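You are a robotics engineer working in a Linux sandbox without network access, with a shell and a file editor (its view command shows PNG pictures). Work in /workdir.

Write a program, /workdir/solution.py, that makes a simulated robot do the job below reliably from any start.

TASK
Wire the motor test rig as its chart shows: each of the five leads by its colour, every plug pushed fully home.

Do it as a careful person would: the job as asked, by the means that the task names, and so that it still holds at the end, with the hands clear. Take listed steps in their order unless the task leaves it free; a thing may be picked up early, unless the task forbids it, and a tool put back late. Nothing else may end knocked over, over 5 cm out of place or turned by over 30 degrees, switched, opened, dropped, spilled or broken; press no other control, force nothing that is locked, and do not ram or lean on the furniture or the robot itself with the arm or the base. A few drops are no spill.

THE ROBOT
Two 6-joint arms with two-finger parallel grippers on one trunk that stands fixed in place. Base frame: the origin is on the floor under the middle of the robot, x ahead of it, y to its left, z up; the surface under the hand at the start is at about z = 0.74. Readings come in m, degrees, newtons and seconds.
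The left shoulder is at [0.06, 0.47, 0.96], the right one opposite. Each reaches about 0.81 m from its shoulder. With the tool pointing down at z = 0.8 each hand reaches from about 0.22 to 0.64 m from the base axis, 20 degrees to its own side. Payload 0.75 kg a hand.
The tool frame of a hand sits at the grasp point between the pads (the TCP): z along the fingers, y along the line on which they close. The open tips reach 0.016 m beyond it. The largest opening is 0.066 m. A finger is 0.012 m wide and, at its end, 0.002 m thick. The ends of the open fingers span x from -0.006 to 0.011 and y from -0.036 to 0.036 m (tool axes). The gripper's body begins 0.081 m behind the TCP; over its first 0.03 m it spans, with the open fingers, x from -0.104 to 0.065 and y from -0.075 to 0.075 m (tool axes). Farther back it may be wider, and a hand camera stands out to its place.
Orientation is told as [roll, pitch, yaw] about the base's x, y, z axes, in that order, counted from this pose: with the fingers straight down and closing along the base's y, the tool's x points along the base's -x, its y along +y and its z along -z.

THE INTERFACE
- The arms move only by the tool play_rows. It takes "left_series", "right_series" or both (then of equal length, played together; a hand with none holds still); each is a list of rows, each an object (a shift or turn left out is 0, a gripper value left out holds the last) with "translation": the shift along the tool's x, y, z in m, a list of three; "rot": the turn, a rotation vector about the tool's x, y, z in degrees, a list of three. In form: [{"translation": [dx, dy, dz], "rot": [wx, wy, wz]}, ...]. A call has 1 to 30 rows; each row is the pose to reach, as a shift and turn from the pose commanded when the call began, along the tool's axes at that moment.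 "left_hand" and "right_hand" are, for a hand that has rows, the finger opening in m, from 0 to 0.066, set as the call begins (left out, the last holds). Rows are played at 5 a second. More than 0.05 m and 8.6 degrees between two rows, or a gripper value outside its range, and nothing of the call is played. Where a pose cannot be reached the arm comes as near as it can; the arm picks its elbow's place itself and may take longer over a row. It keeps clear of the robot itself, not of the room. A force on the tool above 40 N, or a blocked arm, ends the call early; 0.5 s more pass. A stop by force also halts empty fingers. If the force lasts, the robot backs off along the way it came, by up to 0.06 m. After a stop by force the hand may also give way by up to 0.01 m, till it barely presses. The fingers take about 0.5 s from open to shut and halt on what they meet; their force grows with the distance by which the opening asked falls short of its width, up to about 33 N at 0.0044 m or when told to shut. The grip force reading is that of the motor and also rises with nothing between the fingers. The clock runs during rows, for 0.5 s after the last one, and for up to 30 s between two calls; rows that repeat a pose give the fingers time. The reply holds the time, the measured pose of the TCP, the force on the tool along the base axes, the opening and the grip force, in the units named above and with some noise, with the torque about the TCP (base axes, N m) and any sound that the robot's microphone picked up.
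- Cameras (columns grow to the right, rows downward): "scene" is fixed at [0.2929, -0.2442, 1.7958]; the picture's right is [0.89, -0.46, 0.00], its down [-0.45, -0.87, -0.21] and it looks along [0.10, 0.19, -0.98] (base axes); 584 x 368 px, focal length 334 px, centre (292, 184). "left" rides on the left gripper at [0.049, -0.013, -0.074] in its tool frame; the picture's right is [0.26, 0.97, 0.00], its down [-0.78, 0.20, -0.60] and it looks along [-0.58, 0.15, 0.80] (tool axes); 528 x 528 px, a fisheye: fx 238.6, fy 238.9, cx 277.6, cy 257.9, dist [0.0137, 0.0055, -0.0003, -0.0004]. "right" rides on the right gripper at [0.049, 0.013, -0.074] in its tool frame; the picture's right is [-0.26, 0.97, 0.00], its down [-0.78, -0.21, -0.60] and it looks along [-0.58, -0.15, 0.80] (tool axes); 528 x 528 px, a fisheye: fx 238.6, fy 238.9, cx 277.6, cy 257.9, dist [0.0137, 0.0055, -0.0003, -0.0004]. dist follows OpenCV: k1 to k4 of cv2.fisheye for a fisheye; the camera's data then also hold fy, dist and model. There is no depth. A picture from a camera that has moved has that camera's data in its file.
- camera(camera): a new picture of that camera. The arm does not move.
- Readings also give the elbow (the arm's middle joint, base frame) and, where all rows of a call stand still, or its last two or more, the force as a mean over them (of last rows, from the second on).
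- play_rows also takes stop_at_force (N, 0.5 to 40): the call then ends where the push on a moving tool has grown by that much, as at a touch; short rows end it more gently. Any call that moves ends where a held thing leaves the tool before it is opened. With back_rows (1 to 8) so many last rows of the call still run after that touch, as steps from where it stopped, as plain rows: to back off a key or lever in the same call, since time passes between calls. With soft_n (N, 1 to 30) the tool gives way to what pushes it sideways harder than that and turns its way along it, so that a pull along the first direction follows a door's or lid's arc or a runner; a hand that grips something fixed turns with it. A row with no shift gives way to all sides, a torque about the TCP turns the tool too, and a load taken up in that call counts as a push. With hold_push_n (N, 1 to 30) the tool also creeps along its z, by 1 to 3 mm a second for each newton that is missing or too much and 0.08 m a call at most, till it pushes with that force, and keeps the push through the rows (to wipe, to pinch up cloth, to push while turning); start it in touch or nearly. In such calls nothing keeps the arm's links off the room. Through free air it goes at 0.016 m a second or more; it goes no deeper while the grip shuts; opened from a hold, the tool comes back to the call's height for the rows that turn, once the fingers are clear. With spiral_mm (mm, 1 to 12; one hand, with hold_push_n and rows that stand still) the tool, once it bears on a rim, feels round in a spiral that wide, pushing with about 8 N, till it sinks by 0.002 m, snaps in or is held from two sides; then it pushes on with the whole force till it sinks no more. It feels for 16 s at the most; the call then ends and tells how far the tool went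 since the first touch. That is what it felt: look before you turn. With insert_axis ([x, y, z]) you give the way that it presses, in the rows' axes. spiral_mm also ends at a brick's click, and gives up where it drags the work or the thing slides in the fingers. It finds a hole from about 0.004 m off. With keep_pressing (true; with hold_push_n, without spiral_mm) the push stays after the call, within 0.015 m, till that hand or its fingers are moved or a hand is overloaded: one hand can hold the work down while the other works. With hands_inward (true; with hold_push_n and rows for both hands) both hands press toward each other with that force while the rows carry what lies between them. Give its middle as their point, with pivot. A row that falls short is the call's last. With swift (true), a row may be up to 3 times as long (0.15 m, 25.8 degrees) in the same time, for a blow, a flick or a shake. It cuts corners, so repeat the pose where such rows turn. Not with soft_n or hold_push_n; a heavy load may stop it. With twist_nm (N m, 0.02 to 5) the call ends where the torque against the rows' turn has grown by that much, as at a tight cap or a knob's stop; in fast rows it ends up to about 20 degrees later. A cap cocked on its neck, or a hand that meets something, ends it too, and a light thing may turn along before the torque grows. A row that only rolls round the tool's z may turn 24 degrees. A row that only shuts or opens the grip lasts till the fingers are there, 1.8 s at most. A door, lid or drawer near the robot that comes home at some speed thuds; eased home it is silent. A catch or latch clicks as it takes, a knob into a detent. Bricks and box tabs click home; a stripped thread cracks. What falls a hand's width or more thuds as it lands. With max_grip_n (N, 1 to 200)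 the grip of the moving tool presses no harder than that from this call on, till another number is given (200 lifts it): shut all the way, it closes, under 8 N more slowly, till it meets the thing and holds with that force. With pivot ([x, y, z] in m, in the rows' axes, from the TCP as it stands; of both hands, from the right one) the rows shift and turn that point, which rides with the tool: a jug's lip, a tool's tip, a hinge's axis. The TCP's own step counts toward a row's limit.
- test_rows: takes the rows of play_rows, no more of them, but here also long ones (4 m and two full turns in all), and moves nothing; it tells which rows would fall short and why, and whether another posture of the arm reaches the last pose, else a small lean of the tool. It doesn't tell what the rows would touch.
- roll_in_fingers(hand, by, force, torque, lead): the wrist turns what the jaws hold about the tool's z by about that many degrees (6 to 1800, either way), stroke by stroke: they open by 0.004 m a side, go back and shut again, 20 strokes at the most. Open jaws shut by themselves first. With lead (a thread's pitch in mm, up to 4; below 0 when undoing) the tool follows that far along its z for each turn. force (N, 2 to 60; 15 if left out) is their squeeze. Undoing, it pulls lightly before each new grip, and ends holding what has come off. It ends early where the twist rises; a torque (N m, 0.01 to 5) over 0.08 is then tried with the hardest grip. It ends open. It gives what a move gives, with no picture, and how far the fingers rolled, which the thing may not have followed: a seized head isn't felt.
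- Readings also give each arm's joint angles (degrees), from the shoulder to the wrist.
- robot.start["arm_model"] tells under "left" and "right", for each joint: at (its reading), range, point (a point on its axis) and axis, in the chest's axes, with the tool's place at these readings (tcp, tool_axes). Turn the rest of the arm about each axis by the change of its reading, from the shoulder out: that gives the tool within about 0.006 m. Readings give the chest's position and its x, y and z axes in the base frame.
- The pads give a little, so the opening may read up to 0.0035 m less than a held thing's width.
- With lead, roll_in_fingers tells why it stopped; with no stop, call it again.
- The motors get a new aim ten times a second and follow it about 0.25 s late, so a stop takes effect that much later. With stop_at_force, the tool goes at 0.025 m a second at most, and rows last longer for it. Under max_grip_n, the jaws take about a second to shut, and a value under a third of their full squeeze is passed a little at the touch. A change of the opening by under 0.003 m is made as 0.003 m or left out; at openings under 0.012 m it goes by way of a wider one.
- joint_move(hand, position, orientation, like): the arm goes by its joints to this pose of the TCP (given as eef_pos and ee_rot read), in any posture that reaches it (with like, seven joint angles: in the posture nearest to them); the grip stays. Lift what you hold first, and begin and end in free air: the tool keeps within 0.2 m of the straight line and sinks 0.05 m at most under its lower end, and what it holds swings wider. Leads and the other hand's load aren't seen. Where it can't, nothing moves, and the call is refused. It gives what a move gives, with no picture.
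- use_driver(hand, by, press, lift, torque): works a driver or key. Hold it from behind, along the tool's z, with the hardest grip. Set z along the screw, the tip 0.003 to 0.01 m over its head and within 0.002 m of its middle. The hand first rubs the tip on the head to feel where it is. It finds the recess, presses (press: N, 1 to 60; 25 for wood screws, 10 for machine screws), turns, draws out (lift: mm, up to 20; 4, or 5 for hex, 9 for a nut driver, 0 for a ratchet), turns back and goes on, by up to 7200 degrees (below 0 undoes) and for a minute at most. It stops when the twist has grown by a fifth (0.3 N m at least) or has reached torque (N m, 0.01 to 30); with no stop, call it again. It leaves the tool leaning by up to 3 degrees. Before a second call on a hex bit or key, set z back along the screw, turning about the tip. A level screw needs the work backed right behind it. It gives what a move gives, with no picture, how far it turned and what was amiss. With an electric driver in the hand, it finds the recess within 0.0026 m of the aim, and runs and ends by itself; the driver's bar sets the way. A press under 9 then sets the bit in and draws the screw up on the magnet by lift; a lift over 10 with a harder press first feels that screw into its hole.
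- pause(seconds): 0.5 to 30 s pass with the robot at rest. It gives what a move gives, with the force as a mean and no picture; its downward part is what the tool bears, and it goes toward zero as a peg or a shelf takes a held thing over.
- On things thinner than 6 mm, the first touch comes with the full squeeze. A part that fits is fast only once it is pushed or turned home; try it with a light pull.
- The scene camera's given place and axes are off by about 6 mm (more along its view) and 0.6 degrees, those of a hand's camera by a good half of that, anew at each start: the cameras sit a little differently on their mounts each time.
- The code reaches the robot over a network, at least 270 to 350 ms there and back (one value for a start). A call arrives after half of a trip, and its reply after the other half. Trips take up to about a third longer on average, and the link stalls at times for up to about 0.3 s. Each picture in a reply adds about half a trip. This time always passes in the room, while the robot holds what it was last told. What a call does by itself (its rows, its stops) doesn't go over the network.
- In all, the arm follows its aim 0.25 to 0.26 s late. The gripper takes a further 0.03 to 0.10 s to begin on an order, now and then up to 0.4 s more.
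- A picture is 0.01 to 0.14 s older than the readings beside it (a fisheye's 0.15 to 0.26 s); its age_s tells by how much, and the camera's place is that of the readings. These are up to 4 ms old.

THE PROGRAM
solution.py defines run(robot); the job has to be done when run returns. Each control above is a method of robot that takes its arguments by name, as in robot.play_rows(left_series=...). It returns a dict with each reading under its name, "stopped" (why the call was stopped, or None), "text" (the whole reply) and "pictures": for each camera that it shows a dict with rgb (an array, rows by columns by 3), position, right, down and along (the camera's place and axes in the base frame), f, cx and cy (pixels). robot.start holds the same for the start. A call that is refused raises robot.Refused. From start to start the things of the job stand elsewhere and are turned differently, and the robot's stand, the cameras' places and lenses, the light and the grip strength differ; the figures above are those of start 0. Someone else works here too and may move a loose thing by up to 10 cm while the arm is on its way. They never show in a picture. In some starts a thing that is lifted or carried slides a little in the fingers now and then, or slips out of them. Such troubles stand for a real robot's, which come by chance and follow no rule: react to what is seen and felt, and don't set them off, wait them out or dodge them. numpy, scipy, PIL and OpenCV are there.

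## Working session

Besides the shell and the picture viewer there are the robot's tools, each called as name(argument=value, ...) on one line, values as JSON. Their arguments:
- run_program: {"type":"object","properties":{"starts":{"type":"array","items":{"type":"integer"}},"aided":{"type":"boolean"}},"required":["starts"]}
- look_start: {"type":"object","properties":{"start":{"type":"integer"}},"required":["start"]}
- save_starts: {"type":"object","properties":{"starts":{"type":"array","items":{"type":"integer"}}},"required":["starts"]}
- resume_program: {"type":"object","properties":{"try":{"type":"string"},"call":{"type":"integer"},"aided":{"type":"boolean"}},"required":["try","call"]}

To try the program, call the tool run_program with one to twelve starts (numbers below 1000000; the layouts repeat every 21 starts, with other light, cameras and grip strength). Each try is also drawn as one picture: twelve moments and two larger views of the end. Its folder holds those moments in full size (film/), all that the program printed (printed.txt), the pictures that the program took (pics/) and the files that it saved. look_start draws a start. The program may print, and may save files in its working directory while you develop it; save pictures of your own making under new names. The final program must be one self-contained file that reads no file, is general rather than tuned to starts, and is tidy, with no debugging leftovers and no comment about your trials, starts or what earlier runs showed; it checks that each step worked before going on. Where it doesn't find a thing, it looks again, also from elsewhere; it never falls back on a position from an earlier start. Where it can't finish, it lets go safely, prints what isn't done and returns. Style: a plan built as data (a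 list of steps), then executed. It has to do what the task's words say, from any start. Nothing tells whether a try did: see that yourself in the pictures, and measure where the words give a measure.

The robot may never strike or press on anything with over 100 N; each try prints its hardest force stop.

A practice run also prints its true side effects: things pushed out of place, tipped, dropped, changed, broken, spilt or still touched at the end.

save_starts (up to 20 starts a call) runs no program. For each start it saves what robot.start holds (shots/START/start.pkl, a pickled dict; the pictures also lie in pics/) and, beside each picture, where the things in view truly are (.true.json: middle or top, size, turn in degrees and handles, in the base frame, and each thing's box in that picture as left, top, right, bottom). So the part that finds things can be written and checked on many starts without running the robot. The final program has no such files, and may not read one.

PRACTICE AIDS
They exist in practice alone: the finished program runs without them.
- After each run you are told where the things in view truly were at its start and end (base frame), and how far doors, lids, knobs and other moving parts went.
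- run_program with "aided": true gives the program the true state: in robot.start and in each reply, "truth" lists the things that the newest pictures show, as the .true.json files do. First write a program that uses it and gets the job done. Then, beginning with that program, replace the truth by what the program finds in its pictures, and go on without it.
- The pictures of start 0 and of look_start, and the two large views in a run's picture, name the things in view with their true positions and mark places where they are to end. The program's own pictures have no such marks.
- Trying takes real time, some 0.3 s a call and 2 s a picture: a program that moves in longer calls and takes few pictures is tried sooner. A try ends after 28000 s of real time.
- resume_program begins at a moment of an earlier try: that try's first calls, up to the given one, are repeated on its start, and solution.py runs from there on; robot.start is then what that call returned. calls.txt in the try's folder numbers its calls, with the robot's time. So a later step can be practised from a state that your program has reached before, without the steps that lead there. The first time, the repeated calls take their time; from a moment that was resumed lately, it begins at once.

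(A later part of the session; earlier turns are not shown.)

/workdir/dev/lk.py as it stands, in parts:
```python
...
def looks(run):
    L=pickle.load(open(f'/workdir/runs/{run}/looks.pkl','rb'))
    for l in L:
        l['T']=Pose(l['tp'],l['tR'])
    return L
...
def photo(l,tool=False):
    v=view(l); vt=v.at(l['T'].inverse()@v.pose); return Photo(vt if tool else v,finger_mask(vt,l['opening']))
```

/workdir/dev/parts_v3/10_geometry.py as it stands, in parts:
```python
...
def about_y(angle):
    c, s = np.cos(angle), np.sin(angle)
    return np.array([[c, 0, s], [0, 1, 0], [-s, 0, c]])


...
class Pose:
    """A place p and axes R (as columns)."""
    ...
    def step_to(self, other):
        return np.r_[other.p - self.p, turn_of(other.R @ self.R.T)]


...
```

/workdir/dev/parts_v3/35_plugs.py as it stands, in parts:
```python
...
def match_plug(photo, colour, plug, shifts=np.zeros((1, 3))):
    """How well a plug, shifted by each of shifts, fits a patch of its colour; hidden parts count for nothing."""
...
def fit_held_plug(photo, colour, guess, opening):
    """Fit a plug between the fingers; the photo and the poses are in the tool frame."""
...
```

```bash
cd /workdir/dev; tail -n +291 parts/50_job*
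```

```text
        self.search(colour, len(self.open_sockets(colour)))
        for _ in range(8):
            self.search(colour, 1)
            socket, plug = self.next_end(colour)
            ways = self.ways_into(socket)
            way = self.easiest_pick(plug, ways)
            direct = way.cost < ways[0].cost + DETOUR
            if not direct:
                way = self.easiest_pick(plug, RELAYS)
            if way.cost == np.inf:
                self.forget(colour, plug)
                continue
            arm = self.take(way.hand)
            if not self.pick(arm, colour, plug, way.grip):
                continue
            if direct and self.best_roll(arm, socket, arm.load.pose)[0] < np.inf:
                return self.insert(arm, socket)
            self.lay_down(arm, self.free_spot(arm, plug, ways))
        raise Setback("the plug couldn't be picked up")

    def pick(self, arm, colour, plug, grip):
        """Take a plug off the mat; False if it isn't where it was or the grip fails.

        The fingers go down shut and open just over the plug, which parts the leads that hang there.
        """
        arm.travel(tool_on(plug, grip._replace(raised=HOVER)), opening=0)
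        above, plug = self.find_again(arm, colour, plug)
        if plug is None:
            return False
        tool = tool_on(plug, grip._replace(raised=OVER_PLUG))
        entry = tool.shifted(entry_over(above, plug, grip) * tool.R[:, 1])
        arm.glide(entry.shifted([0, 0, HOVER - OVER_PLUG]), entry)
        arm.glide(tool, stride=0.002, opening=grip.opening)
        photos = above, arm.look()
        plug = plug_from_close(photos, colour, plug)
        if plug is None or not any(self.pinch(arm, plug, g) for g in self.grips_for(photos, colour, plug, grip)):
            arm.glide(arm.pose.shifted([0, 0, 0.03]))
            return False
        self.forget(colour, plug)
        arm.load = Load(colour, squared(arm.pose.inverse() @ plug))
        back = -0.024 * about_z(heading(plug) + grip.swivel)[:, 0]
        back[0] = min(back[0], -0.045 - plug.apply([TIP, TAIL])[:, 0].max())
        arm.glide(arm.pose.shifted(0.3 * back + [0, 0, 0.005]), arm.pose.shifted(back + [0, 0, 0.012]), stride=0.006)
        return True

    def find_again(self, arm, colour, plug):
        """A photo from over a plug, and its pose if it still lies as it did, if partly hidden."""
        photo, seen = self.look(arm)
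        near = [s for s in seen if s.colour == colour and np.linalg.norm((s.pose.p - plug.p)[:2]) < 0.03]
        sighting = max(near, key=lambda s: s.score) if near else examine(photo, colour, plug, CLOSE_SPREAD)
        self.forget(colour, plug)
        if sighting.score < 0.15:
            return photo, None
        self.remember(sighting)
        step = plug.step_to(sighting.pose)
        return photo, sighting.pose if np.linalg.norm(step[:2]) < 0.015 and abs(step[5]) < 0.25 else None

    def grips_for(self, photos, colour, plug, grip):
        """The grip that keeps the fingers best off other leads, low and then over them, or the other way round."""
        grips = [grip._replace(ahead=ahead, opening=opening) for ahead in (-0.002, -0.005, 0.001, -0.008)
                 for opening in (0.026, 0.02 + 0.012 * abs(grip.swivel))]
        grip = min(grips, key=lambda g: crowding(photos, plug, g) + 3 * abs(g.ahead + 0.002) + 2 * (0.026 - g.opening)
                   + 0.15 * self.failed[colour, g.ahead])
        raised = grip._replace(raised=OVER_LEAD)
        yield from (raised, grip) if crowding(photos, plug, grip) > 0.1 else (grip, raised)
        self.failed[colour, grip.ahead] += 1

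    def pinch(self, arm, plug, grip):
        """Lower the fingers round a plug and shut them; they open again unless they hold just the plug."""
        tool = tool_on(plug, grip)
        arm.glide(tool.shifted([0, 0, OVER_PLUG - 0.002 - grip.raised]), tool, stride=0.004, opening=grip.opening)
        miss = arm.pose.p - tool.p
        if miss[2] + grip.raised > LYING_Z + 0.0015:
            return False
        if miss[2] > 0.001 or np.linalg.norm(miss[:2]) > 0.0025:
            arm.glide(tool.shifted(np.r_[-0.5 * miss[:2].clip(-0.003, 0.003), miss[2] - 0.0005]), stride=0.002)
        arm.grip(0)
        if GRIPPED[0] < arm.opening < GRIPPED[1]:
            return True
        arm.grip(grip.opening)
        return False

    def lay_down(self, arm, spot):
        tool = spot @ arm.load.pose.inverse()
        arm.travel(tool.shifted([0, 0, 0.012]))
        arm.glide(tool.shifted([0, 0, 0.0015]), stride=0.004)
        arm.grip(0.024)
        self.remember(Sighting(arm.load.colour, spot, 0.7))
        arm.load = None
        arm.glide(tool.shifted([0, 0, HOVER]), stride=0.012)
        self.look(arm)

    # ------------------------------------------------------------ plugging it in

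    @staticmethod
    def tool_at(arm, socket, depth, roll):
        return plug_at(socket, depth, roll) @ arm.load.pose.inverse()

    @staticmethod
    def depth_of(arm):
        return (arm.pose @ arm.load.pose).apply(TIP)[0] - SOCKET_X

    def insert(self, arm, socket):
        """Line the pin up with the socket, feel it in and push it home."""
        roll = self.best_roll(arm, socket, arm.load.pose)[1]
        for move, heights in zip((arm.travel, arm.glide), PROBES):
            move(self.showing_pose(arm, socket, roll))
            self.check_load(arm)
            for height in heights:
                if self.probe(arm, socket, roll, height):
                    return self.push_home(arm, socket, roll)
        raise Setback("the pin doesn't find the hole")

    def showing_pose(self, arm, socket, roll):
        """Short of the socket, and so low that the camera sees the plug's nose against the plate under it."""
        tool = self.tool_at(arm, socket, -STANDOFF, roll)
        eye, nose = (tool @ arm.mount).p, plug_at(socket, -STANDOFF).apply([BODY_END, 0, LYING_Z])
        backdrop = nose[2] - nose[0] * (nose[2] - eye[2]) / (nose[0] - eye[0])
        return tool.shifted([0, 0, min(SOCKET_Z - SOCKET_RADIUS - 0.003 - backdrop, 0)])

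    def check_load(self, arm):
        """See how the plug lies in the fingers now."""
        (colour, before), photo = arm.load, arm.look()
        photo.view = photo.view.at(arm.mount)
        held, agreement = fit_held_plug(photo, colour, before, arm.opening)
        if arm.opening < GRIPPED[0] or agreement < 0.3 or np.linalg.norm(before.step_to(held)[3:]) > 0.22:
            raise Setback("the plug has slipped in the fingers")
        arm.load = Load(colour, held)

    def probe(self, arm, socket, roll, height):
        """Lead the pin gently to the hole; True if it goes in. A touch on the socket tells where the tip is."""
        far, near, inside = (self.tool_at(arm, socket, depth, roll).shifted([0, 0, height])
                             for depth in (-0.008, -0.0025, 0.0035))
        arm.settle(far)
        arm.settle(near)
        arm.glide(inside, stride=0.004)
        touch = self.depth_of(arm)
        for force, least in ((3, -0.0005), (8, 0.0018)):
            if self.depth_of(arm) < least:
                break
            self.push(arm, socket, roll, force)
        if self.depth_of(arm) > 0.005:
            return True
        sight_line = unit(arm.load.pose.apply(TIP) - arm.mount.p)
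        error = np.clip(-0.6 * touch / (arm.pose.R @ sight_line)[0], -0.002, 0.004)
        arm.load = arm.load._replace(pose=arm.load.pose.shifted(error * sight_line))
        return False

    def push(self, arm, socket, roll, force):
        depth = min(self.depth_of(arm) + 0.0025, PIN_LENGTH)
        arm.press(self.tool_at(arm, socket, depth, roll), arm.load.pose.apply(TIP), force)

    def push_home(self, arm, socket, roll):
        """Push harder and harder until the plug snaps in, and let go of it."""
        arm.snapped = False
        try:
            for force in PUSHES:
                if not arm.snapped:
                    self.push(arm, socket, roll, force)
            arm.press(self.tool_at(arm, socket, min(self.depth_of(arm), PIN_LENGTH), roll), arm.load.pose.p, 0, rows=4)
        except Halted:
            if not arm.snapped:
                raise
        if not arm.snapped:
            raise Setback("the plug didn't snap home")
        arm.grip(0.021)
        arm.load = None
        self.seated.add(socket)
        self.confirmed.clear()
        arm.glide(arm.pose.shifted(about_x(roll) @ [-0.012, 0, 0.03]))
        self.look(arm)

    def reseat(self, socket):
        """Grip a plug that sits partly in its socket and push it home."""
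        way = self.ways_into(socket)[0]
        arm, held = self.take(way.hand), held_by(way.grip)
        roll = self.best_roll(arm, socket, held)[1]
        plug = plug_at(socket, self.half_in.pop(socket), roll)
        arm.travel((plug @ held.inverse()).shifted(about_x(roll) @ [-0.008, 0, 0.025]), opening=0.026)
        arm.look()
        arm.glide(plug @ held.inverse(), stride=0.004)
        arm.grip(0)
        arm.load = Load(WIRING[socket], squared(arm.pose.inverse() @ plug))
        if arm.opening < GRIPPED[0]:
            raise Setback("there is no plug to grip")
        self.push_home(arm, socket, roll)

    def inspect(self, socket):
        """See that a plug which snapped home still sits there; its neighbours are checked on the way."""
        if socket not in self.seated:
            return
        hand, readings = self.ways_into(socket)[0].hand, []
        for x, aside, z, tilt in SOCKET_VIEWS:
            poses = [self.own_side(hand, x, SIDE[hand] * SOCKET_Y[socket] + aside, z, 0, tilt, -roll) for roll in (0, 12, 24)]
            pose = min(poses, key=self.arms[hand].strain)
            if socket in self.confirmed or self.arms[hand].strain(pose) == np.inf:
                continue
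            self.take(hand).travel(pose, opening=0.066)
            photo = self.arms[hand].look()
            depths = {s: pin_depth(photo, s) for s in self.seated if abs(SOCKET_Y[s] - pose.p[1]) < 0.11}
            self.confirmed |= {s for s, depth in depths.items() if depth and depth > PIN_LENGTH - 0.0025}
            readings += [] if depths[socket] is None else [depths[socket]]
        if socket in self.confirmed or len(readings) < 2:
            self.confirmed.add(socket)
            return
        self.seated.remove(socket)
        if min(readings) > 0:
            self.half_in[socket] = np.median(readings)

    def recover(self):
        """Back away from the rig and lay down whatever is held."""
        for arm in self.arms.values():
            try:
                if arm.load and self.depth_of(arm) > -0.02:
                    arm.glide(arm.pose.shifted([-0.025 - self.depth_of(arm), 0, 0]), stride=0.004)
                if arm.load and arm.opening > 0.006:
                    self.lay_down(arm, self.free_spot(arm, lying(-0.11, arm.pose.p[1], 0)))
                elif arm.opening < 0.016:
                    arm.load = None
                    arm.grip(0.026)
            except Setback as setback:
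                print(f"the {arm.hand} hand couldn't free itself: {setback}")


# ---------------------------------------------------------------- the plan

Step = namedtuple("Step", "action subject tries", defaults=(3,))

PREPARATION = [Step("ready", "left"), Step("ready", "right"), Step("calibrate", "left"), Step("survey", "left"),
               Step("calibrate", "right"), Step("survey", "right")]
INSPECTION = [Step("inspect", socket) for socket in sorted(WIRING)]
FINISH = [Step("park", hand) for hand in HANDS]


def wiring_steps(job):
    """Lead by lead, both plugs in turn."""
    return [Step("plug_in", colour) for colour in job.lead_order() for _ in CHART[colour]]


def attempt(job, step):
    for _ in range(step.tries):
        try:
            getattr(job, step.action)(step.subject)
            return True
        except Setback as setback:
            print(f"{step.action} {step.subject}: {setback}")
            job.recover()
    return False


def execute(job, plan):
    """Do the steps in turn; True if all worked."""
    return all([attempt(job, step) for step in plan])


def run(robot):
    job = Job(robot)
    if execute(job, PREPARATION):
        for _ in range(3):
            execute(job, wiring_steps(job) + INSPECTION)
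            if job.confirmed == set(WIRING):
                break
    job.recover()
    execute(job, FINISH)
    missing = [f"{WIRING[socket]} in {SOCKETS[socket]}" for socket in sorted(set(WIRING) - job.confirmed)]
    print("Not done: " + ", ".join(missing) if missing else "All ten plugs are home.")
```

```bash
cd /workdir/dev; cat lk.py brief.sh sh.py t34.py t32.py push.py; ls /workdir /workdir/runs* 2>/dev/null | head -60
```

```text
from core import *
def looks(run):
    L=pickle.load(open(f'/workdir/runs/{run}/looks.pkl','rb'))
    for l in L:
        l['T']=Pose(l['tp'],l['tR'])
    return L
def view(l):
    p=dict(l['pic']); p['rgb']=cv2.imdecode(l['jpg'],1); return View(p,Pose(l['p'],l['R']))
def crop(v,c,w,h,z,g=0.7):
    M=np.array([[z,0,-z*(c[0]-w/2)+(z-1)/2],[0,z,-z*(c[1]-h/2)+(z-1)/2]],float)
    im=cv2.warpAffine(v.rgb,M,(int(w*z),int(h*z)),flags=cv2.INTER_CUBIC); return (255*(im/190).clip(0,1)**g).astype(np.uint8),M
def dots(im,M,px,col=(255,255,0)):
    for p in px: cv2.circle(im,tuple((M@np.r_[p,1]).round().astype(int)),1,col,-1)
def heldpic(l,z=3):
    v=view(l); im,M=crop(v,v.project(l['T'].apply([0.008,0,0.012]))+[0,-5],80,110,z)
    if 'held' in l:
        P=l['T']@Pose(*l['held']); dots(im,M,v.project(P.apply(np.vstack([plug_outline(v,P).points[::3],[PIN_TIP,0,0]]))))
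    cv2.putText(im,str(l['n']),(5,20),0,0.6,(255,255,0),2); return im
def true_plug(l,origin):
    P=l['T']@Pose(*l['anchor'])
    t=min((t for t in l['truth'] if t['name']==l['colour']+' test plug'),key=lambda t:np.linalg.norm(np.array(t['centre'])-origin-P.p))
    return np.array(t['centre'])-origin,t['yaw']-90,t['tilt']-90
def at(run,n):
    L=looks(run) if run not in _C else _C[run]; _C[run]=L
    return min(L,key=lambda l:abs(l['n']-n))
_C={}
def origin(l): return l['rig'][:3]
def truths(l):
    B=Pose(l['rig'][:3],about_z(l['rig'][3])).inverse()
    return [(t['name'].split()[0],B.apply(t['centre']),t['yaw']-90,t['tilt']-90) for t in l['truth'] or [] if 'plug' in t['name']]
def zoom(l,p,w=130,z=2.4):
    v=view(l); im,M=crop(v,v.project(np.array(p)/1000),w,w,z); cv2.putText(im,str(l['n']),(5,20),0,0.6,(255,255,0),2); return im
def true_origin(L):
    P=np.array([t['centre'] for l in L for t in l['truth'] or [] if 'plug' in t['name'] and abs(t['centre'][2]-0.788)<0.0006 and abs(t['yaw']-90)<3 and t['name'][:3]!='bla' and t['centre'][0]>L[-1]['rig'][0]-0.03])
    y0=L[-1]['rig'][1]; k=np.abs(P[:,1,None]-y0-SOCKET_Y).argmin(1)
    return np.array([np.median(P[:,0])+0.0142,np.median(P[:,1]-SOCKET_Y[k]),0.74])
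def true_plugs(l,o):
    return [(t['name'].split()[0],np.array(t['centre'])-o,t['yaw']-90,t['tilt']-90) for t in l['truth'] or [] if 'plug' in t['name']]
def photo(l,tool=False):
    v=view(l); vt=v.at(l['T'].inverse()@v.pose); return Photo(vt if tool else v,finger_mask(vt,l['opening']))
#!/bin/bash
# brief log
grep -E "PLUG_IN|ORDER|UNCONF|entry|moved|close None|pinch| pick |probe|RECOVER|SEARCH|RESEAT|lay_down|!!|held|insert |mount" /workdir/runs/$1/log.txt | sed -E 's/^ *([0-9]+) +[0-9]+ +/\1 /; s/ +/ /g; s/ p-?[0-9.]+ r-?[0-9]+ tilt/ t/; s/\[.heard: snap.\]/SNAP/; s/ (left|right) (red|black|yellow|blue|purple)$//' | sed -E "s, \[-2\. 26\. 1\.5\],,; s, y-?0 p(-?[0-9.]+) r-?0 tip, p\1,; s,^([0-9]+) held \[[^]]*\],held,; s,^[0-9]+ (probe|pinch|moved|entry|!! SNAP),\1,; s, sw 0,,; s, y -?[0-9.]+ roll, r," | cut -c1-110 | awk '/PLUG_IN|RECOVER/{printf "\n%s",$0;next}{printf " | %s",$0}'; echo
from lk import *
# usage: sh.py run n1 n2 ... : whole pictures, upright
run=sys.argv[1]; ims=[]
for n in map(int,sys.argv[2:]):
    l=at(run,n); im=(255*(view(l).rgb/200).clip(0,1)**0.7).astype(np.uint8)[::-1,::-1][168:,24:504].copy(); cv2.putText(im,str(l['n']),(5,20),0,0.7,(255,255,0),2); ims.append(im)
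save('a',grid(ims,3 if len(ims)>4 else 2))
from lk import *
COL=dict(red=(255,0,0),yellow=(255,255,0),black=(0,0,0),blue=(0,120,255),purple=(220,0,255))
def half_line(yaw):
    along, across = np.tensordot(about_z(-yaw)[:2, :2], np.mgrid[-8:9, -8:9] * MAT_CELL, 1)
    inside = np.float32((along > 0.005) & (along < 0.015)) * np.clip(1 - np.abs(across) / 0.0016, 0, 1).astype(np.float32)
    return inside / inside.sum()
def crossings(photo):
    pixels, usable = mat_in_sight(photo.view)
    own = {c: sample(photo.share[c], pixels) * usable for c in CHART}
    out={}
    for lower in CHART:
        beside = [cv2.filter2D(own[lower], -1, half_line(yaw)) for yaw in np.radians(np.arange(0, 360, 10))]
        bridged = np.minimum(beside[:18], beside[18:]).max(0)
        for upper in CHART:
            if upper!=lower: out[upper,lower]=(bridged>0.4)&(own[upper]>0.6)
    return out
ims=[]
for st in map(int,sys.argv[2:]):
    L=[l for l in looks(f'{sys.argv[1]}_start{st}') if l['n']<26 and l['opening']>0.06][:4]
    G=np.stack(np.meshgrid(np.arange(-0.004,-0.37,-0.0013),np.arange(0.42,-0.42,-0.0013),[0.003],indexing='ij'),-1)[:,:,0]
    best=np.full(G.shape[:2],9.); im=np.zeros(G.shape,np.uint8); marks=[]
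    for l in L:
        ph=photo(l); px=ph.view.project(G); d=np.linalg.norm(px-ph.view.centre,axis=-1)/300+np.abs(G[...,1]-ph.view.pose.p[1])*4+5*sample(ph.fingers,px)+5*~ph.view.covers(px)
        m=d<best; best[m]=d[m]; im[m]=sample(ph.view.rgb,px)[m]
        for (u,w),c in crossings(ph).items():
            n,lab,stt,cen=cv2.connectedComponentsWithStats(cv2.dilate(np.uint8(c),np.ones((3,3))))
            for k in range(1,n): marks.append((u,w,MAT[int(cen[k,1]),int(cen[k,0])],int((c&(lab==k)).sum())))
    im=(255*(im/200).clip(0,1)**0.7).astype(np.uint8)
    for u,w,p,n in marks:
        c=(int((0.42-p[1])/0.0013),int((-0.004-p[0])/0.0013)); cv2.circle(im,c,10,COL[u],1)
    print(st,[(u[:3],w[:3],(p[:2]*1000).round().astype(int).tolist(),n) for u,w,p,n in marks if p[0]<-0.02]); ims.append(im)
save('a',grid(ims,2))
from core import *
lay=pickle.load(open('lay.pkl','rb')); rig=pickle.load(open('rigs.pkl','rb'))
class R: pass
for k in range(20):
    r=R(); r.start=pickle.load(open(f'/workdir/shots/{k}/start.pkl','rb')); r.start.setdefault('text','')
    j=Job(r); y=rig[k][1] if k!=3 else 0.022; j.calibration.values[:2]=[0.543-0.53,y]; B=j.calibration.base()
    for t in lay[k]:
        if 'plug' in t['name']:
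            p=B.apply(t['centre']); j.remember(Sighting(t['name'].split()[0],lying(p[0]-0.005,p[1],wrap(np.radians(t['yaw']-90))),1))
    out=[]
    for c in j.lead_order():
        P=j.loose_plugs(c)
        if len(P)<2: out.append(c+'?'); continue
        first=j.next_end(c)[0]; o=c+':'
        for s,p in sorted(zip(j.open_sockets(c),P),key=lambda a:a[0]!=first):
            W=j.ways_into(s); w=j.easiest_pick(p,W); o+=f" {s}{w.hand[0]+('%+d'%np.degrees(w.grip.swivel).round() if w.grip.swivel else '') if w.cost<W[0].cost+DETOUR else 'RELAY(%d)'%(p.p[1]*1000)}"
        out.append(o)
    print(k,y,' | '.join(out))
import re,sys,numpy as np
for run in sys.argv[1:]:
    print(run); cur=None
    for l in open(f'/workdir/runs/{run}/log.txt'):
        if ' picked [' in l: pk=re.search(r' p(-?[\d.]+)',l[20:]).group(1)
        if '  pinch True' in l: gr=l[l.rindex('['):].strip()
        if '    held' in l: hp=re.search(r' p(-?[\d.]+)',l[20:]).group(1); op=l.split()[-1]
        m=re.search(r'press (\d+) x (\S+) tip \[(.*?)\] err \[(.*?)\] \[(.*?)\].*F \[(.*?)\]',l)
        if m:
            f=int(m.group(1)); tip,e,r,F=(np.array(m.group(k).split(),float) for k in (3,4,5,6))
            if f>=8: cur=(cur or '')+f' {f}:{tip[0]:.1f}({F[0]:.0f})'; last=f'e{e[1]:+.1f},{e[2]:+.1f} r{r[1]:+.1f},{r[2]:+.1f}'
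            if f==0: print('  ',who,'t',pk,gr,'hp',hp,op,cur,last,f'rel {tip[0]:.1f}'[:0]); cur=None
        if 'snap' in l and 'heard' in l: cur=(cur or '')+' S'
        if ' probe ' in l:
            who=' '.join(x[:3] for x in l.split()[-2:])
            if 'False' in l: cur=None
        if 'RECOVER' in l and cur: print('  ',who,'t',pk,gr,'hp',hp,op,cur,last,'FAIL'); cur=None
/workdir:
dev
pics
runs
shots
solution.py
start0
v

/workdir/runs:
002_start0
003_start0
003_start3
004_start0
005_start0
006_start0
007_start0
008_start2
009_start0
009_start2
010_start0
010_start2
010_start3
010_start5
011_start0
011_start1
011_start2
011_start3
011_start4
011_start5
```

```bash
cd /workdir/dev; python push.py 011_start4 011_start0 011_start2; ./brief.sh 011_start4 | cut -c1-900 | head -20
```

```text
011_start4
   lef red t -25.3 [-2.  26.   1.5] hp 3.7 0.0109  8:6.0(-10) 12:8.6(-18) S 15:12.5(-20) e-1.6,-0.3 r-0.3,-0.7 
   lef red t -29.9 [-2.  26.   1.5] hp -1.4 0.0112  8:6.6(-9) 12:8.7(-16) S 15:13.5(-16) e-0.7,-0.4 r-0.6,-1.1 
   lef yel t -35.1 [-2.  26.   1.5] hp -0.3 0.0109  8:4.4(-7) 12:7.3(-15) S 15:12.4(-18) e-1.5,-0.5 r-0.6,-1.2 
   rig yel t -30.1 [-2.  26.   1.5] hp -1.7 0.0109  8:5.5(-9) 12:7.6(-17) S 15:12.3(-15) e+1.2,+0.3 r-1.0,+1.2 
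   rig blu t -29.9 [-2.  26.   1.5] hp 0.7 0.0109  8:6.5(-15) 12:7.6(-22) S 15:11.6(-19) e+1.2,+1.0 r-0.8,+0.6 
   rig blu t -30.1 [-2.  26.   1.5] hp 0.3 0.0109  8:7.1(-14) S 12:11.7(-13) e+0.9,+0.5 r-0.3,+0.9 
   rig pur t -30.1 [-2.  26.   1.5] hp 0.5 0.0109  8:8.1(-15) 12:10.2(-23) 15:14.1(-24) 18:16.9(-21) 21:19.2(-22) e+1.3,+3.6 r-1.2,+0.8 FAIL
   rig pur t -40.2 [-2.  26.   1.5] hp -3.0 0.0109  8:6.3(-17) 12:7.6(-23) 15:11.0(-23) 18:15.4(-23) e+2.2,+2.6 r-0.7,+0.9 FAIL
   rig pur t -30.0 [-2.  26.   1.5] hp 0.8 0.0109  8:23.1(-9) 12:26.1(-13) 15:26.2(-18) 18:26.4(-25) 21:26.6(-26) e+7.2,+15.6 r-2.7,+1.1 
   rig pur t -29.5 [-2.  26.   1.5] hp -0.4 0.0109  8:7.2(-12) S 12:12.4(-17) e+1.1,+1.7 r-0.5,+0.6 
   lef bla t -39.9 [-2.  26.   1.5] hp -0.3 0.0109  8:5.7(-9) 12:7.8(-14) S 15:12.7(-21) e-1.0,-0.7 r-0.8,-1.1 
   lef bla t -30.5 [-2.  26.   1.5] hp 1.6 0.0109  8:6.9(-7) 12:9.7(-19) S 15:14.2(-21) e-1.1,-1.2 r-0.2,-0.5 
011_start0
   lef red t -30.0 [-2.  26.   1.5] hp 0.0 0.0108  8:6.8(-12) 12:9.4(-19) S 15:13.1(-23) e-0.2,-0.3 r-0.1,-0.6 
   lef red t -30.1 [-2.  26.   1.5] hp 0.7 0.0108  8:6.7(-9) 12:9.4(-19) S 15:13.4(-21) e+0.3,-0.5 r-0.5,-1.1 
   rig yel t -34.9 [-2.  26.   1.5] hp 2.8 0.0108  8:6.5(-11) 12:8.7(-19) S 15:12.8(-16) e+0.4,-0.0 r-0.6,+1.1 
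   rig yel t -29.6 [-2.  26.   1.5] hp 1.8 0.0108  8:7.3(-7) 12:9.4(-18) S 15:13.3(-20) e+0.8,-0.3 r-0.5,+0.9 
   rig pur t -29.9 [-2.  26.   1.5] hp 1.4 0.0108  8:7.0(-10) 12:8.9(-17) S 15:13.7(-20) e+0.7,-0.9 r-0.3,+0.3 
   rig pur t -30.1 [-2.  26.   1.5] hp 0.2 0.0108  8:5.9(-9) 12:8.4(-18) S 15:13.1(-22) e+0.9,+0.7 r-0.5,+0.4 
   rig blu t -29.8 [-5. 20.  5.] hp -2.3 0.0108  8:7.9(-10) 12:11.7(-13) S 15:13.9(-25) e+0.5,-0.4 r-0.2,+0.1 
   rig blu t -30.0 [ 1. 20.  5.] hp 2.0 0.0108  8:6.3(-8) 12:8.2(-17) S 15:13.1(-18) e+0.8,-0.1 r-0.8,+0.9 
   lef bla t -14.8 [-2.  26.   1.5] hp -2.2 0.0108  8:4.3(-10) 12:8.1(-13) S 15:13.5(-14) e-0.1,-1.2 r-0.6,-0.6 
   lef bla t -39.7 [-2.  26.   1.5] hp -1.4 0.0108  8:5.6(-10) 12:7.7(-18) S 15:12.3(-15) e+0.5,-0.1 r-0.7,-1.0 
011_start2
   rig pur t -30.3 [-2.  26.   1.5] hp 0.9 0.0109  8:7.4(-11) S 12:12.7(-13) e+0.0,+0.6 r-0.3,+0.8 
   rig pur t -30.4 [-2.  26.   1.5] hp 0.2 0.0109  8:6.0(-10) S 12:11.6(-12) e+0.1,+0.6 r-0.7,+0.8 
   lef red t -30.1 [-2.  26.   1.5] hp 3.6 0.0109  8:4.5(-8) 12:7.3(-16) S 15:11.4(-16) e+0.0,-0.3 r-0.3,-0.8 
   lef red t -30.1 [-2.  26.   1.5] hp 1.2 0.0109  8:5.5(-9) 12:6.7(-16) 15:7.8(-22) S 18:12.6(-17) e-0.4,+0.2 r-0.7,-0.9 
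   lef yel t -40.0 [-2.  26.   1.5] hp -2.7 0.0112  8:6.9(-9) 12:8.4(-15) S 15:13.3(-14) e-0.1,-0.9 r-0.5,-1.1 
   rig yel t -29.9 [-2.  26.   1.5] hp 3.8 0.0109  8:7.7(-14) S 12:12.8(-14) e+0.2,+0.0 r-0.6,+0.7 
   rig blu t -30.1 [-2.  26.   1.5] hp 3.1 0.0109  8:7.6(-16) S 12:12.5(-17) e+0.4,+0.4 r-0.6,+0.4 
   rig blu t -30.0 [-2.  26.   1.5] hp 0.9 0.0109  8:8.0(-16) S 12:13.0(-17) e+0.3,+0.2 r-0.3,+0.3 
   lef bla t -35.1 [-2.  26.   1.5] hp -0.6 0.0112  8:7.4(-11) 12:8.8(-16) S 15:13.4(-15) e-0.2,-1.2 r-0.6,-0.9 
   lef bla t -29.8 [-2.  26.   1.5] hp 0.3 0.0109  8:6.7(-9) 12:8.7(-20) 15:9.6(-23) 18:10.8(-30) 21:11.3(-34) e-0.5,-1.3 r+0.3,-0.6 
   lef bla t -30.2 [-2.  26.   1.5] hp 2.6 0.0109  8:5.4(-8) 12:8.3(-15) 15:11.5(-16) S 18:13.3(-23) e+0.1,-1.2 r-0.1,-0.8 
 | 6 mount [-1.2 1.2 -2.7 2.5 -2.4 -1.5] | 17 mount [ 0.7 1.5 -1.5 -2.4 -1.5 -1.6] | 23 ORDER red yellow blue purple black
23 PLUG_IN red [2, 3] | 24 pick left red [-64.5 180.4 6. ] y-8 t 25 | pinch True [-65.2 180.7 5.9] y-11 p-0.5 r-2 | 32 insert 2 r -0.0 | held p3.7 [0.4 0.1 2. ] 0.88 0.0109 | probe True 0 | !! SNAP
45 PLUG_IN red [3] | 45 pick left red [-81.5 94.4 5.9] y-12 t 30 | pinch True [-82.1 94.2 6. ] y-11 p-0.2 r-1 | 54 insert 3 r -0.0 | held p-1.4 [-0.6 0.3 -1.1] 0.57 0.0112 | probe True 0 | !! SNAP
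67 PLUG_IN yellow [5, 7] | 68 pick right yellow [-144.1 -118.7 5.9] y14 t 20 | pinch True [-143.7 -120.4 5.7] y14 p-0.0 r-1 | 76 lay_down [-130. -80. 6.] y-6 p0.0 r0 | 82 pick left yellow [-129.6 -81.7 5.7] y2 t 35 sw -12 | entry -4.0 | pinch True [-130.3 -81.4 5.6] y3 p-0.5 r-0 | 90 insert 5 r -0.0 | held p-0.3 [ 0.6 -0. 0.1] 0.84 0.0109 | probe True 0 | !! SNAP
103 PLUG_IN yellow [7] | 104 pick right yellow [-127.9 -206.9 5.9] y13 t 35 | moved | 106 pick right yellow [-111.3 -210.7 5.7] y-23 t 30 | pinch True [-111.9 -211. 5.9] y-22 p-0.8 r0 | 114 insert 7 r 6.0 | held p-1.7 [ 0.3 -0.2 0.6] 0.87 0.0109 | probe True 0 | !! SNAP
127 PLUG_IN blue [8, 10] | 127 pick right blue [ -81.3 -251.7 5.8] y-28 t 30 | moved | 129 pick right blue [ -76.6 -231.3 6. ] y-83 t 30 | pinch True [ -76.8 -231.5 5.7] y-85 p-0.9 r-1 | 137 insert 8 r 0.0 | held p0.7 [ 0.3 -0.3 1.8] 0.83 0.0109 | probe False 0 | probe False 0 | probe True 1.1 | !! SNAP
158 PLUG_IN blue [10] | 158 pick right blue [-119.6 -271.1 5.8] y-73 t 30 | pinch True [-121.2 -261.8 5.9] y-64 p-0.4 r1 | 167 insert 10 r 0.0 | held p0.3 [ 0.6 -0.3 0.9] 0.85 0.0109 | probe True 0 | !! SNAP
179 PLUG_IN purple [9, 11] | 179 pick right purple [-50.7 -31.3 5.7] y10 t 30 | pinch True [-51. -31.7 5.9] y9 p-0.5 r-0 | 188 insert 11 r 0.0 | held p0.5 [-0.5 -0.2 1.3] 0.7 0.0109 | probe True 0 | 200 !! ['stopped in row 1 (right hand): the held thing left the tool; the commanded pose is now the measured o
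200 RECOVER Halted('stopped in row 1 (right hand): the held thing left the tool; the commanded pose is now the
202 PLUG_IN purple [9, 11] | 202 SEARCH purple 2 | 216 pick right purple [ -16. -256.6 41.5] y178 t -10 | moved | 219 pick right purple [-58.3 55.7 6. ] y60 t 40 | pinch False [-56.3 50.3 5.8] y58 p-0.7 r2 [ 1. 26. 1.5] | pinch False [-56.3 50.3 5.8] y58 p-0.7 r2 [ 1. 26. 5.] | 228 pick right purple [-60.2 52. 5.9] y59 t 40 | pinch True [-58.2 48.3 5.6] y56 p-0.7 r1 | 237 insert 9 r 0.0 | held p2.6 [-0.9 -0.5 1.6] 0.53 0.0109 | probe False 0 | probe False 0 | probe False 1.1 | probe False -1.1 | held p-3.0 [-0.6 -0.2 -1.6] 0.56 0.0109 | probe False 0 | probe True 2.0 | 269 !! ['stopped in row 4 (right hand): the held thing left the tool; the commanded pose is now the measured o
269 RECOVER Halted('stopped in row 4 (right hand): the held thing left the tool; the commanded pose is now the
271 PLUG_IN purple [9, 11] | 271 SEARCH purple 2 | 309 pick right purple [ 11.2 -105.1 5.9] y-1 t 35 | 310 !! ['stopped in row 19 (right hand): the force on the tool passed its limit at 40 N (the readings are from
310 RECOVER Halted('stopped in row 19 (right hand): the force on the tool passed its limit at 40 N (the readin
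311 PLUG_IN purple [9, 11] | 311 SEARCH purple 2 | 325 pick right purple [ -20.5 -142.9 46.6] y-0 t 30 | entry -7.0 | pinch True [ -20.7 -143.5 47.3] y-4 p1.7 r6 | 333 insert 11 r 0.0 | held p0.8 [-0.1 -0.3 1.4] 0.59 0.0109 | probe False 0 | probe False 0 | probe False 1.1 | probe True -1.1
354 RECOVER Setback("the plug didn't snap home") | 355 lay_down [-110. -280. 6.] y0 p0.0 r0
360 PLUG_IN purple [9, 11] | 360 pick right purple [-156.8 -255.1 6.1] y-76 t 30 | pinch True [-156.7 -254.9 5.8] y-77 p-0.3 r-0 | 369 insert 9 r 0.0 | held p-0.4 [-0.8 -0. 0.8] 0.66 0.0109 | probe False 0 | probe True 0 | !! SNAP
384 PLUG_IN black [1, 6] | 385 pick left black [-74.9 281.1 5.9] y-10 t 40 sw 12 | pinch True [-74.8 280.9 5.8] y-10 p-0.0 r1 | 393 insert 6 r -6.0 | held p-0.3 [ 0.5 0.1 -0.2] 0.86 0.0109 | probe False 0 | probe False 0 | probe True 1.1 | !! SNAP
413 PLUG_IN black [1] | 413 pick left black [-59.5 367.3 5.9] y-9 t 20 | moved | 415 pick left black [-70.4 332.6 6.3] y64 t 30 | pinch True [-71.2 331.3 5.7] y63 p0.2 r1 | 424 insert 1 r -0.0 | held p1.6 [0.4 0.3 0.2] 0.67 0.0109 | probe True 0 | !! SNAP | 446 UNCONFIRMED 11 | 446 ORDER purple
446 PLUG_IN purple [11] | 446 pick right purple [-110. -280. 6.] y0 t 30 | moved | 448 pick right purple [ -17.2 -259.5 45.3] y-2 t 30 | moved | 450 pick right purple [ -18.8 -257.4 44.7] y179 t -10 | pinch True [ -21.3 -256.9 45. ] y-179 p-2.9 r0 | 459 lay_down [ -90. -280. 6.] y77 p0.0 r0
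```

```bash
cd /workdir/dev; cat core.py | head -30; cat t35.py; grep -n "true purple" ../runs/011_start4/log.txt | sed -n 1,40p | cut -c1-140
```

```text
import glob as _g
for _f in sorted(_g.glob('/workdir/dev/parts/*.py')): exec(compile(open(_f).read(),_f,'exec'))
import pickle, json, time, sys
np.set_printoptions(precision=4,suppress=True,linewidth=180)
def save(n,im): cv2.imwrite('/workdir/v/'+n+'.png',np.ascontiguousarray(im[...,::-1] if im.ndim==3 else im))
def grid(ims,n):
    ims=list(ims)
    while len(ims)%n: ims.append(np.zeros_like(ims[0]))
    return np.vstack([np.hstack(ims[i:i+n]) for i in range(0,len(ims),n)])
def loadpic(f):
    f=f.replace('.png',''); d=json.load(open(f+'.json')); d['rgb']=cv2.imread(f+'.png')[...,::-1].copy(); return d
from lk import *
import re
for run in sys.argv[1:]:
    L=looks(run); o=true_origin(L); log=open(f'/workdir/runs/{run}/log.txt').read().split('\n'); print(run)
    for l in L:
        if 'held' not in l: continue
        P=l['T']@Pose(*l['held']); A=l['T']@Pose(*l['anchor']); c,yaw,tilt=true_plug(l,o)
        res=''; tipz=''
        for x in log:
            if x[:3].strip() and int(x[:3])>l['n']:
                if ' held ' in x or 'RECOVER' in x or 'inserted' in x: break
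                m=re.search(r'press 8 .* tip \[(.*?)\] err \[(.*?)\]',x)
                if m: tipz=m.group(2).split()[1:]
                m=re.search(r'probe (\w)\w+ (\S+)',x)
                if m: res+=f' {m.group(1)}{m.group(2)}'
        pp=lambda P:np.degrees(np.arcsin(P.R[2,0]))
        print(f"  {l['n']} {l['hand'][0]} {l['colour'][:3]} anchor p{pp(A):.1f} fit p{pp(P):.1f} true {-tilt} | dz anchor {(A.apply([.005,0,0])[2]-c[2])*1e3:.1f} fit {(P.apply([.005,0,0])[2]-c[2])*1e3:.1f} dx {(P.apply([.005,0,0])[0]-c[0])*1e3:.1f} dy {(P.p[1]-c[1])*1e3:.1f} |{res} {' '.join(tipz)}")
318:184   371       true purple [-56.1 -32.6   2.7] [0.492, -0.009, 0.746] 9.0 90
329:190   384       true purple [ -61.4 -258.6   43.5] [0.487, -0.235, 0.787] 1.0 91
355:208   418       true purple [ -25.3 -257.7   43.8] [0.523, -0.234, 0.787] -1.0 92
368:216   437       true purple [ -25.3 -257.7   43.7] [0.523, -0.234, 0.787] -1.0 92
373:219   449       true purple [ -25.3 -257.7   43.7] [0.523, -0.234, 0.787] -1.0 92
384:225   465       true purple [-62.8  51.3   2.7] [0.485, 0.075, 0.746] 59.0 90
400:233   480       true purple [-64.8  48.2   2.7] [0.483, 0.072, 0.746] 56.0 90
411:239   495       true purple [ -62.1 -149.8   39.6] [0.486, -0.126, 0.783] -2.0 90
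435:257   523       true purple [ -60.1 -146.8   44.6] [0.488, -0.123, 0.788] -1.0 84
460:275   555       true purple [ -26.1 -145.8   43.6] [0.522, -0.122, 0.787] -3.0 92
463:277   560       true purple [ -25.2 -258.8   44.7] [0.523, -0.235, 0.788] 0.0 91
476:285   579       true purple [ -25.2 -258.8   44.7] [0.523, -0.235, 0.788] 0.0 91
486:291   593       true purple [ -25.3 -258.8   44.7] [0.523, -0.235, 0.788] 0.0 91
489:293   596       true purple [ -25.3 -258.8   44.8] [0.523, -0.235, 0.788] 0.0 91
492:295   601       true purple [ -26.  -145.8   43.8] [0.522, -0.122, 0.787] -3.0 92
528:315   649       true purple [ -26.1 -145.7   43.6] [0.522, -0.122, 0.787] -3.0 92
531:317   653       true purple [ -25.2 -258.7   44.7] [0.523, -0.235, 0.788] 0.0 91
544:325   672       true purple [ -25.2 -258.7   44.7] [0.523, -0.235, 0.788] 0.0 91
549:327   678       true purple [ -26.1 -145.7   43.7] [0.522, -0.122, 0.787] -3.0 92
555:330   684       true purple [ -26.1 -145.7   43.7] [0.522, -0.122, 0.787] -3.0 92
565:335   696       true purple [ -61.2 -258.7   48.7] [0.487, -0.235, 0.792] 0.0 91
598:360   746       true purple [-164.2 -259.5    2.8] [0.384, -0.236, 0.746] -227.0 90
604:362   752       true purple [-164.2 -259.6    2.7] [0.384, -0.236, 0.746] -227.0 90
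609:365   757       true purple [-164.2 -259.6    2.7] [0.384, -0.236, 0.746] -227.0 90
620:371   772       true purple [ -60.1 -147.7   44.7] [0.488, -0.124, 0.788] 74.0 90
638:384   794       true purple [ -19.1 -146.8   44.7] [0.529, -0.123, 0.788] -81.0 89
763:448   929       true purple [ -25.2 -258.8   44.4] [0.523, -0.235, 0.788] 0.0 91
769:450   933       true purple [ -25.2 -258.8   44.4] [0.523, -0.235, 0.788] 0.0 91
776:453   945       true purple [ -25.2 -258.8   44.4] [0.523, -0.235, 0.788] 0.0 91
781:456   951       true purple [ -25.2 -258.8   44.4] [0.523, -0.235, 0.788] 0.0 91
```

```bash
cd /workdir/dev; cat > t36.py <<'E'
from lk import *
PAD=np.array([0.005,0,0.012])
for run in sys.argv[1:]:
    L=looks(run); out=[]
    for l in L:
        if 'held' not in l: continue
        ph=photo(l,True); A=Pose(*l['anchor']); r=[]
        for a in (0,20,40,60,-20,-40):
            G=Pose(PAD,about_y(np.radians(a)))@Pose(-PAD,np.eye(3))@A
            P,ag=fit_held_plug(ph,l['colour'],G,l['opening']); m=match_plug(ph,l['colour'],P)[0]
            d=np.degrees(A.step_to(P)[4]); r.append(f'{d:3.0f}:{ag:.2f}/{m:.2f}')
        t=min((t for t in l['truth'] if t['name'].startswith(l['colour'])),key=lambda t:np.linalg.norm(np.array(t['centre'])-l['rig'][:3]-l['T'].p))
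        print(run[-1],l['n'],l['colour'][:3],'true',t['tilt']-90,' '.join(r))
E
python t36.py 011_start2 011_start4 011_start0
```

```text
2 33 pur true 0  -1:0.74/0.64  19:0.09/0.41  36:0.13/0.20  59:0.04/0.07  -6:0.64/0.65 -36:0.16/0.05
2 63 pur true 1  -0:0.69/0.63   7:0.34/0.58  42:0.04/0.24  60:0.00/-0.10  -6:0.61/0.63 -29:0.32/0.08
2 84 red true 4  -4:0.61/0.60  -2:0.67/0.58  41:0.04/0.13  60:0.00/-0.07  -5:0.61/0.60 -39:0.21/0.56
2 105 red true 4  -1:0.44/0.58   6:0.43/0.54  33:0.41/0.07  60:0.00/-0.17  -8:0.30/0.60 -39:0.11/0.33
2 127 yel true -1   3:0.65/0.54  22:0.13/0.24  43:0.24/0.27  57:0.23/0.35 -23:0.09/-0.02 -42:0.06/-0.12
2 151 yel true 43  -7:0.35/0.64  19:0.12/0.41  40:0.04/0.22  59:0.09/0.07 -13:0.45/0.75 -41:0.23/0.59
2 170 yel true 42  -5:0.56/0.61   9:0.33/0.50  40:0.00/0.12  65:0.20/-0.20 -17:0.45/0.82 -51:0.58/0.80
2 202 yel true 3  -4:0.83/0.64  13:0.31/0.47  36:0.07/0.28  61:0.05/0.26  -4:0.83/0.64 -35:0.37/0.43
2 231 blu true 3  -3:0.70/0.66  15:0.21/0.45  42:0.04/0.24  67:0.26/0.11  -4:0.77/0.67 -39:0.22/0.57
2 262 blu true 0  -1:0.88/0.65  14:0.38/0.47  37:0.11/0.27  68:0.29/0.12  -2:0.91/0.65 -35:0.30/0.60
2 291 bla true 0   1:0.75/-0.58  19:0.35/-0.78  41:0.11/-1.28  65:0.33/-0.95  -1:0.72/-0.54 -32:0.44/-1.00
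2 315 bla true -1  -0:0.77/0.04  12:0.61/-0.39  46:0.27/-0.59  64:0.26/-1.00 -16:0.42/-0.15 -33:0.53/-0.13
2 342 bla true 3  -3:0.75/0.10  17:0.24/-0.45  45:0.11/-0.56  59:0.32/-0.43 -17:0.52/-0.12 -31:0.58/-0.14
4 34 red true 5  -4:0.88/0.63  -2:0.82/0.61  41:0.08/0.16  62:0.12/-0.07  -6:0.84/0.64 -42:0.32/0.57
4 56 red true 0   1:0.57/0.55   3:0.51/0.54  41:0.05/0.22  61:0.04/0.10 -19:0.06/0.57 -39:0.08/0.40
4 92 yel true 0   0:0.84/0.48  17:0.19/0.44  41:0.05/0.24  57:0.20/0.12  -0:0.81/0.49 -35:0.34/0.50
4 116 yel true -1   2:0.87/0.57   3:0.87/0.57  37:0.08/0.01  60:0.00/0.02   1:0.90/0.58 -31:0.30/-0.07
4 139 blu true 3  -1:0.83/0.57  14:0.35/0.43  40:0.04/0.02  60:0.00/-0.09  -3:0.71/0.58 -31:0.25/-0.06
4 169 blu true 1  -0:0.85/0.60   1:0.70/0.59  40:0.00/0.03  67:0.32/0.22  -2:0.81/0.61 -36:0.28/0.35
4 190 pur true 1  -1:0.70/0.69   9:0.42/0.71  34:0.19/0.44  65:0.14/0.37  -0:0.76/0.68 -39:0.07/0.27
4 239 pur true 0  -3:0.53/0.77  11:0.26/0.54  46:0.21/0.36  61:0.17/0.39 -19:0.23/0.69 -39:0.10/0.45
4 257 pur true -6   3:0.56/0.71   5:0.67/0.70  44:0.33/0.20  64:0.20/0.40 -24:0.33/0.59 -40:0.34/0.19
4 335 pur true 1  -1:0.59/0.57  14:0.27/0.43  36:0.04/0.06  60:0.00/0.05  -3:0.62/0.59 -38:0.23/0.36
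4 371 pur true 0   0:0.66/0.69   7:0.42/0.60  42:0.22/0.15  62:0.20/0.28  -9:0.46/0.69 -38:0.15/0.20
4 395 bla true 0   0:0.86/-0.26  23:0.20/-0.52  39:0.04/-0.65  58:0.12/-0.59  -0:0.86/-0.25 -36:0.32/-0.38
4 426 bla true 1  -2:0.67/0.14  11:0.58/-0.07  39:0.12/-0.68  66:0.30/-0.94  -3:0.78/0.16 -31:0.51/0.18
0 34 red true 1  -0:0.66/0.59   1:0.71/0.58  37:0.41/0.11  57:0.07/-0.11  -7:0.42/0.61 -38:0.26/0.47
0 56 red true 0  -1:0.61/0.58   1:0.69/0.58  37:0.04/0.24  66:0.27/0.11 -10:0.48/0.65 -39:0.15/0.47
0 78 yel true 3  -3:0.74/0.59   2:0.63/0.53  40:0.00/0.02  66:0.21/-0.08  -4:0.77/0.60 -36:0.27/0.35
0 102 yel true 2  -2:0.72/0.64   3:0.64/0.59  36:0.04/0.28  64:0.25/0.24  -3:0.52/0.64 -36:0.29/0.49
0 124 pur true 1  -1:0.65/0.61  19:0.05/0.46  40:0.00/0.15  60:0.00/0.21  -2:0.61/0.63 -38:0.09/0.16
0 146 pur true 1  -0:0.49/0.62   1:0.59/0.63  39:0.10/0.29  62:0.07/0.31  -8:0.17/0.69 -40:0.04/0.17
0 176 blu true -3   2:0.93/0.60  17:0.37/0.52  38:0.11/0.23  53:0.26/0.26   2:0.74/0.62 -35:0.35/0.52
0 199 blu true 3  -2:0.77/0.63  -1:0.63/0.63  39:0.15/0.08  60:0.03/-0.24  -3:0.74/0.64 -32:0.38/0.52
0 222 bla true 0   2:0.83/0.09   3:0.84/0.09  38:0.29/-0.33  54:0.52/-0.44 -10:0.62/0.15 -38:0.57/0.13
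0 244 bla true -1   1:0.83/-0.48  17:0.65/-0.43  35:0.41/-0.57  64:0.17/-0.50  -5:0.59/-0.43 -38:0.33/-0.90
```

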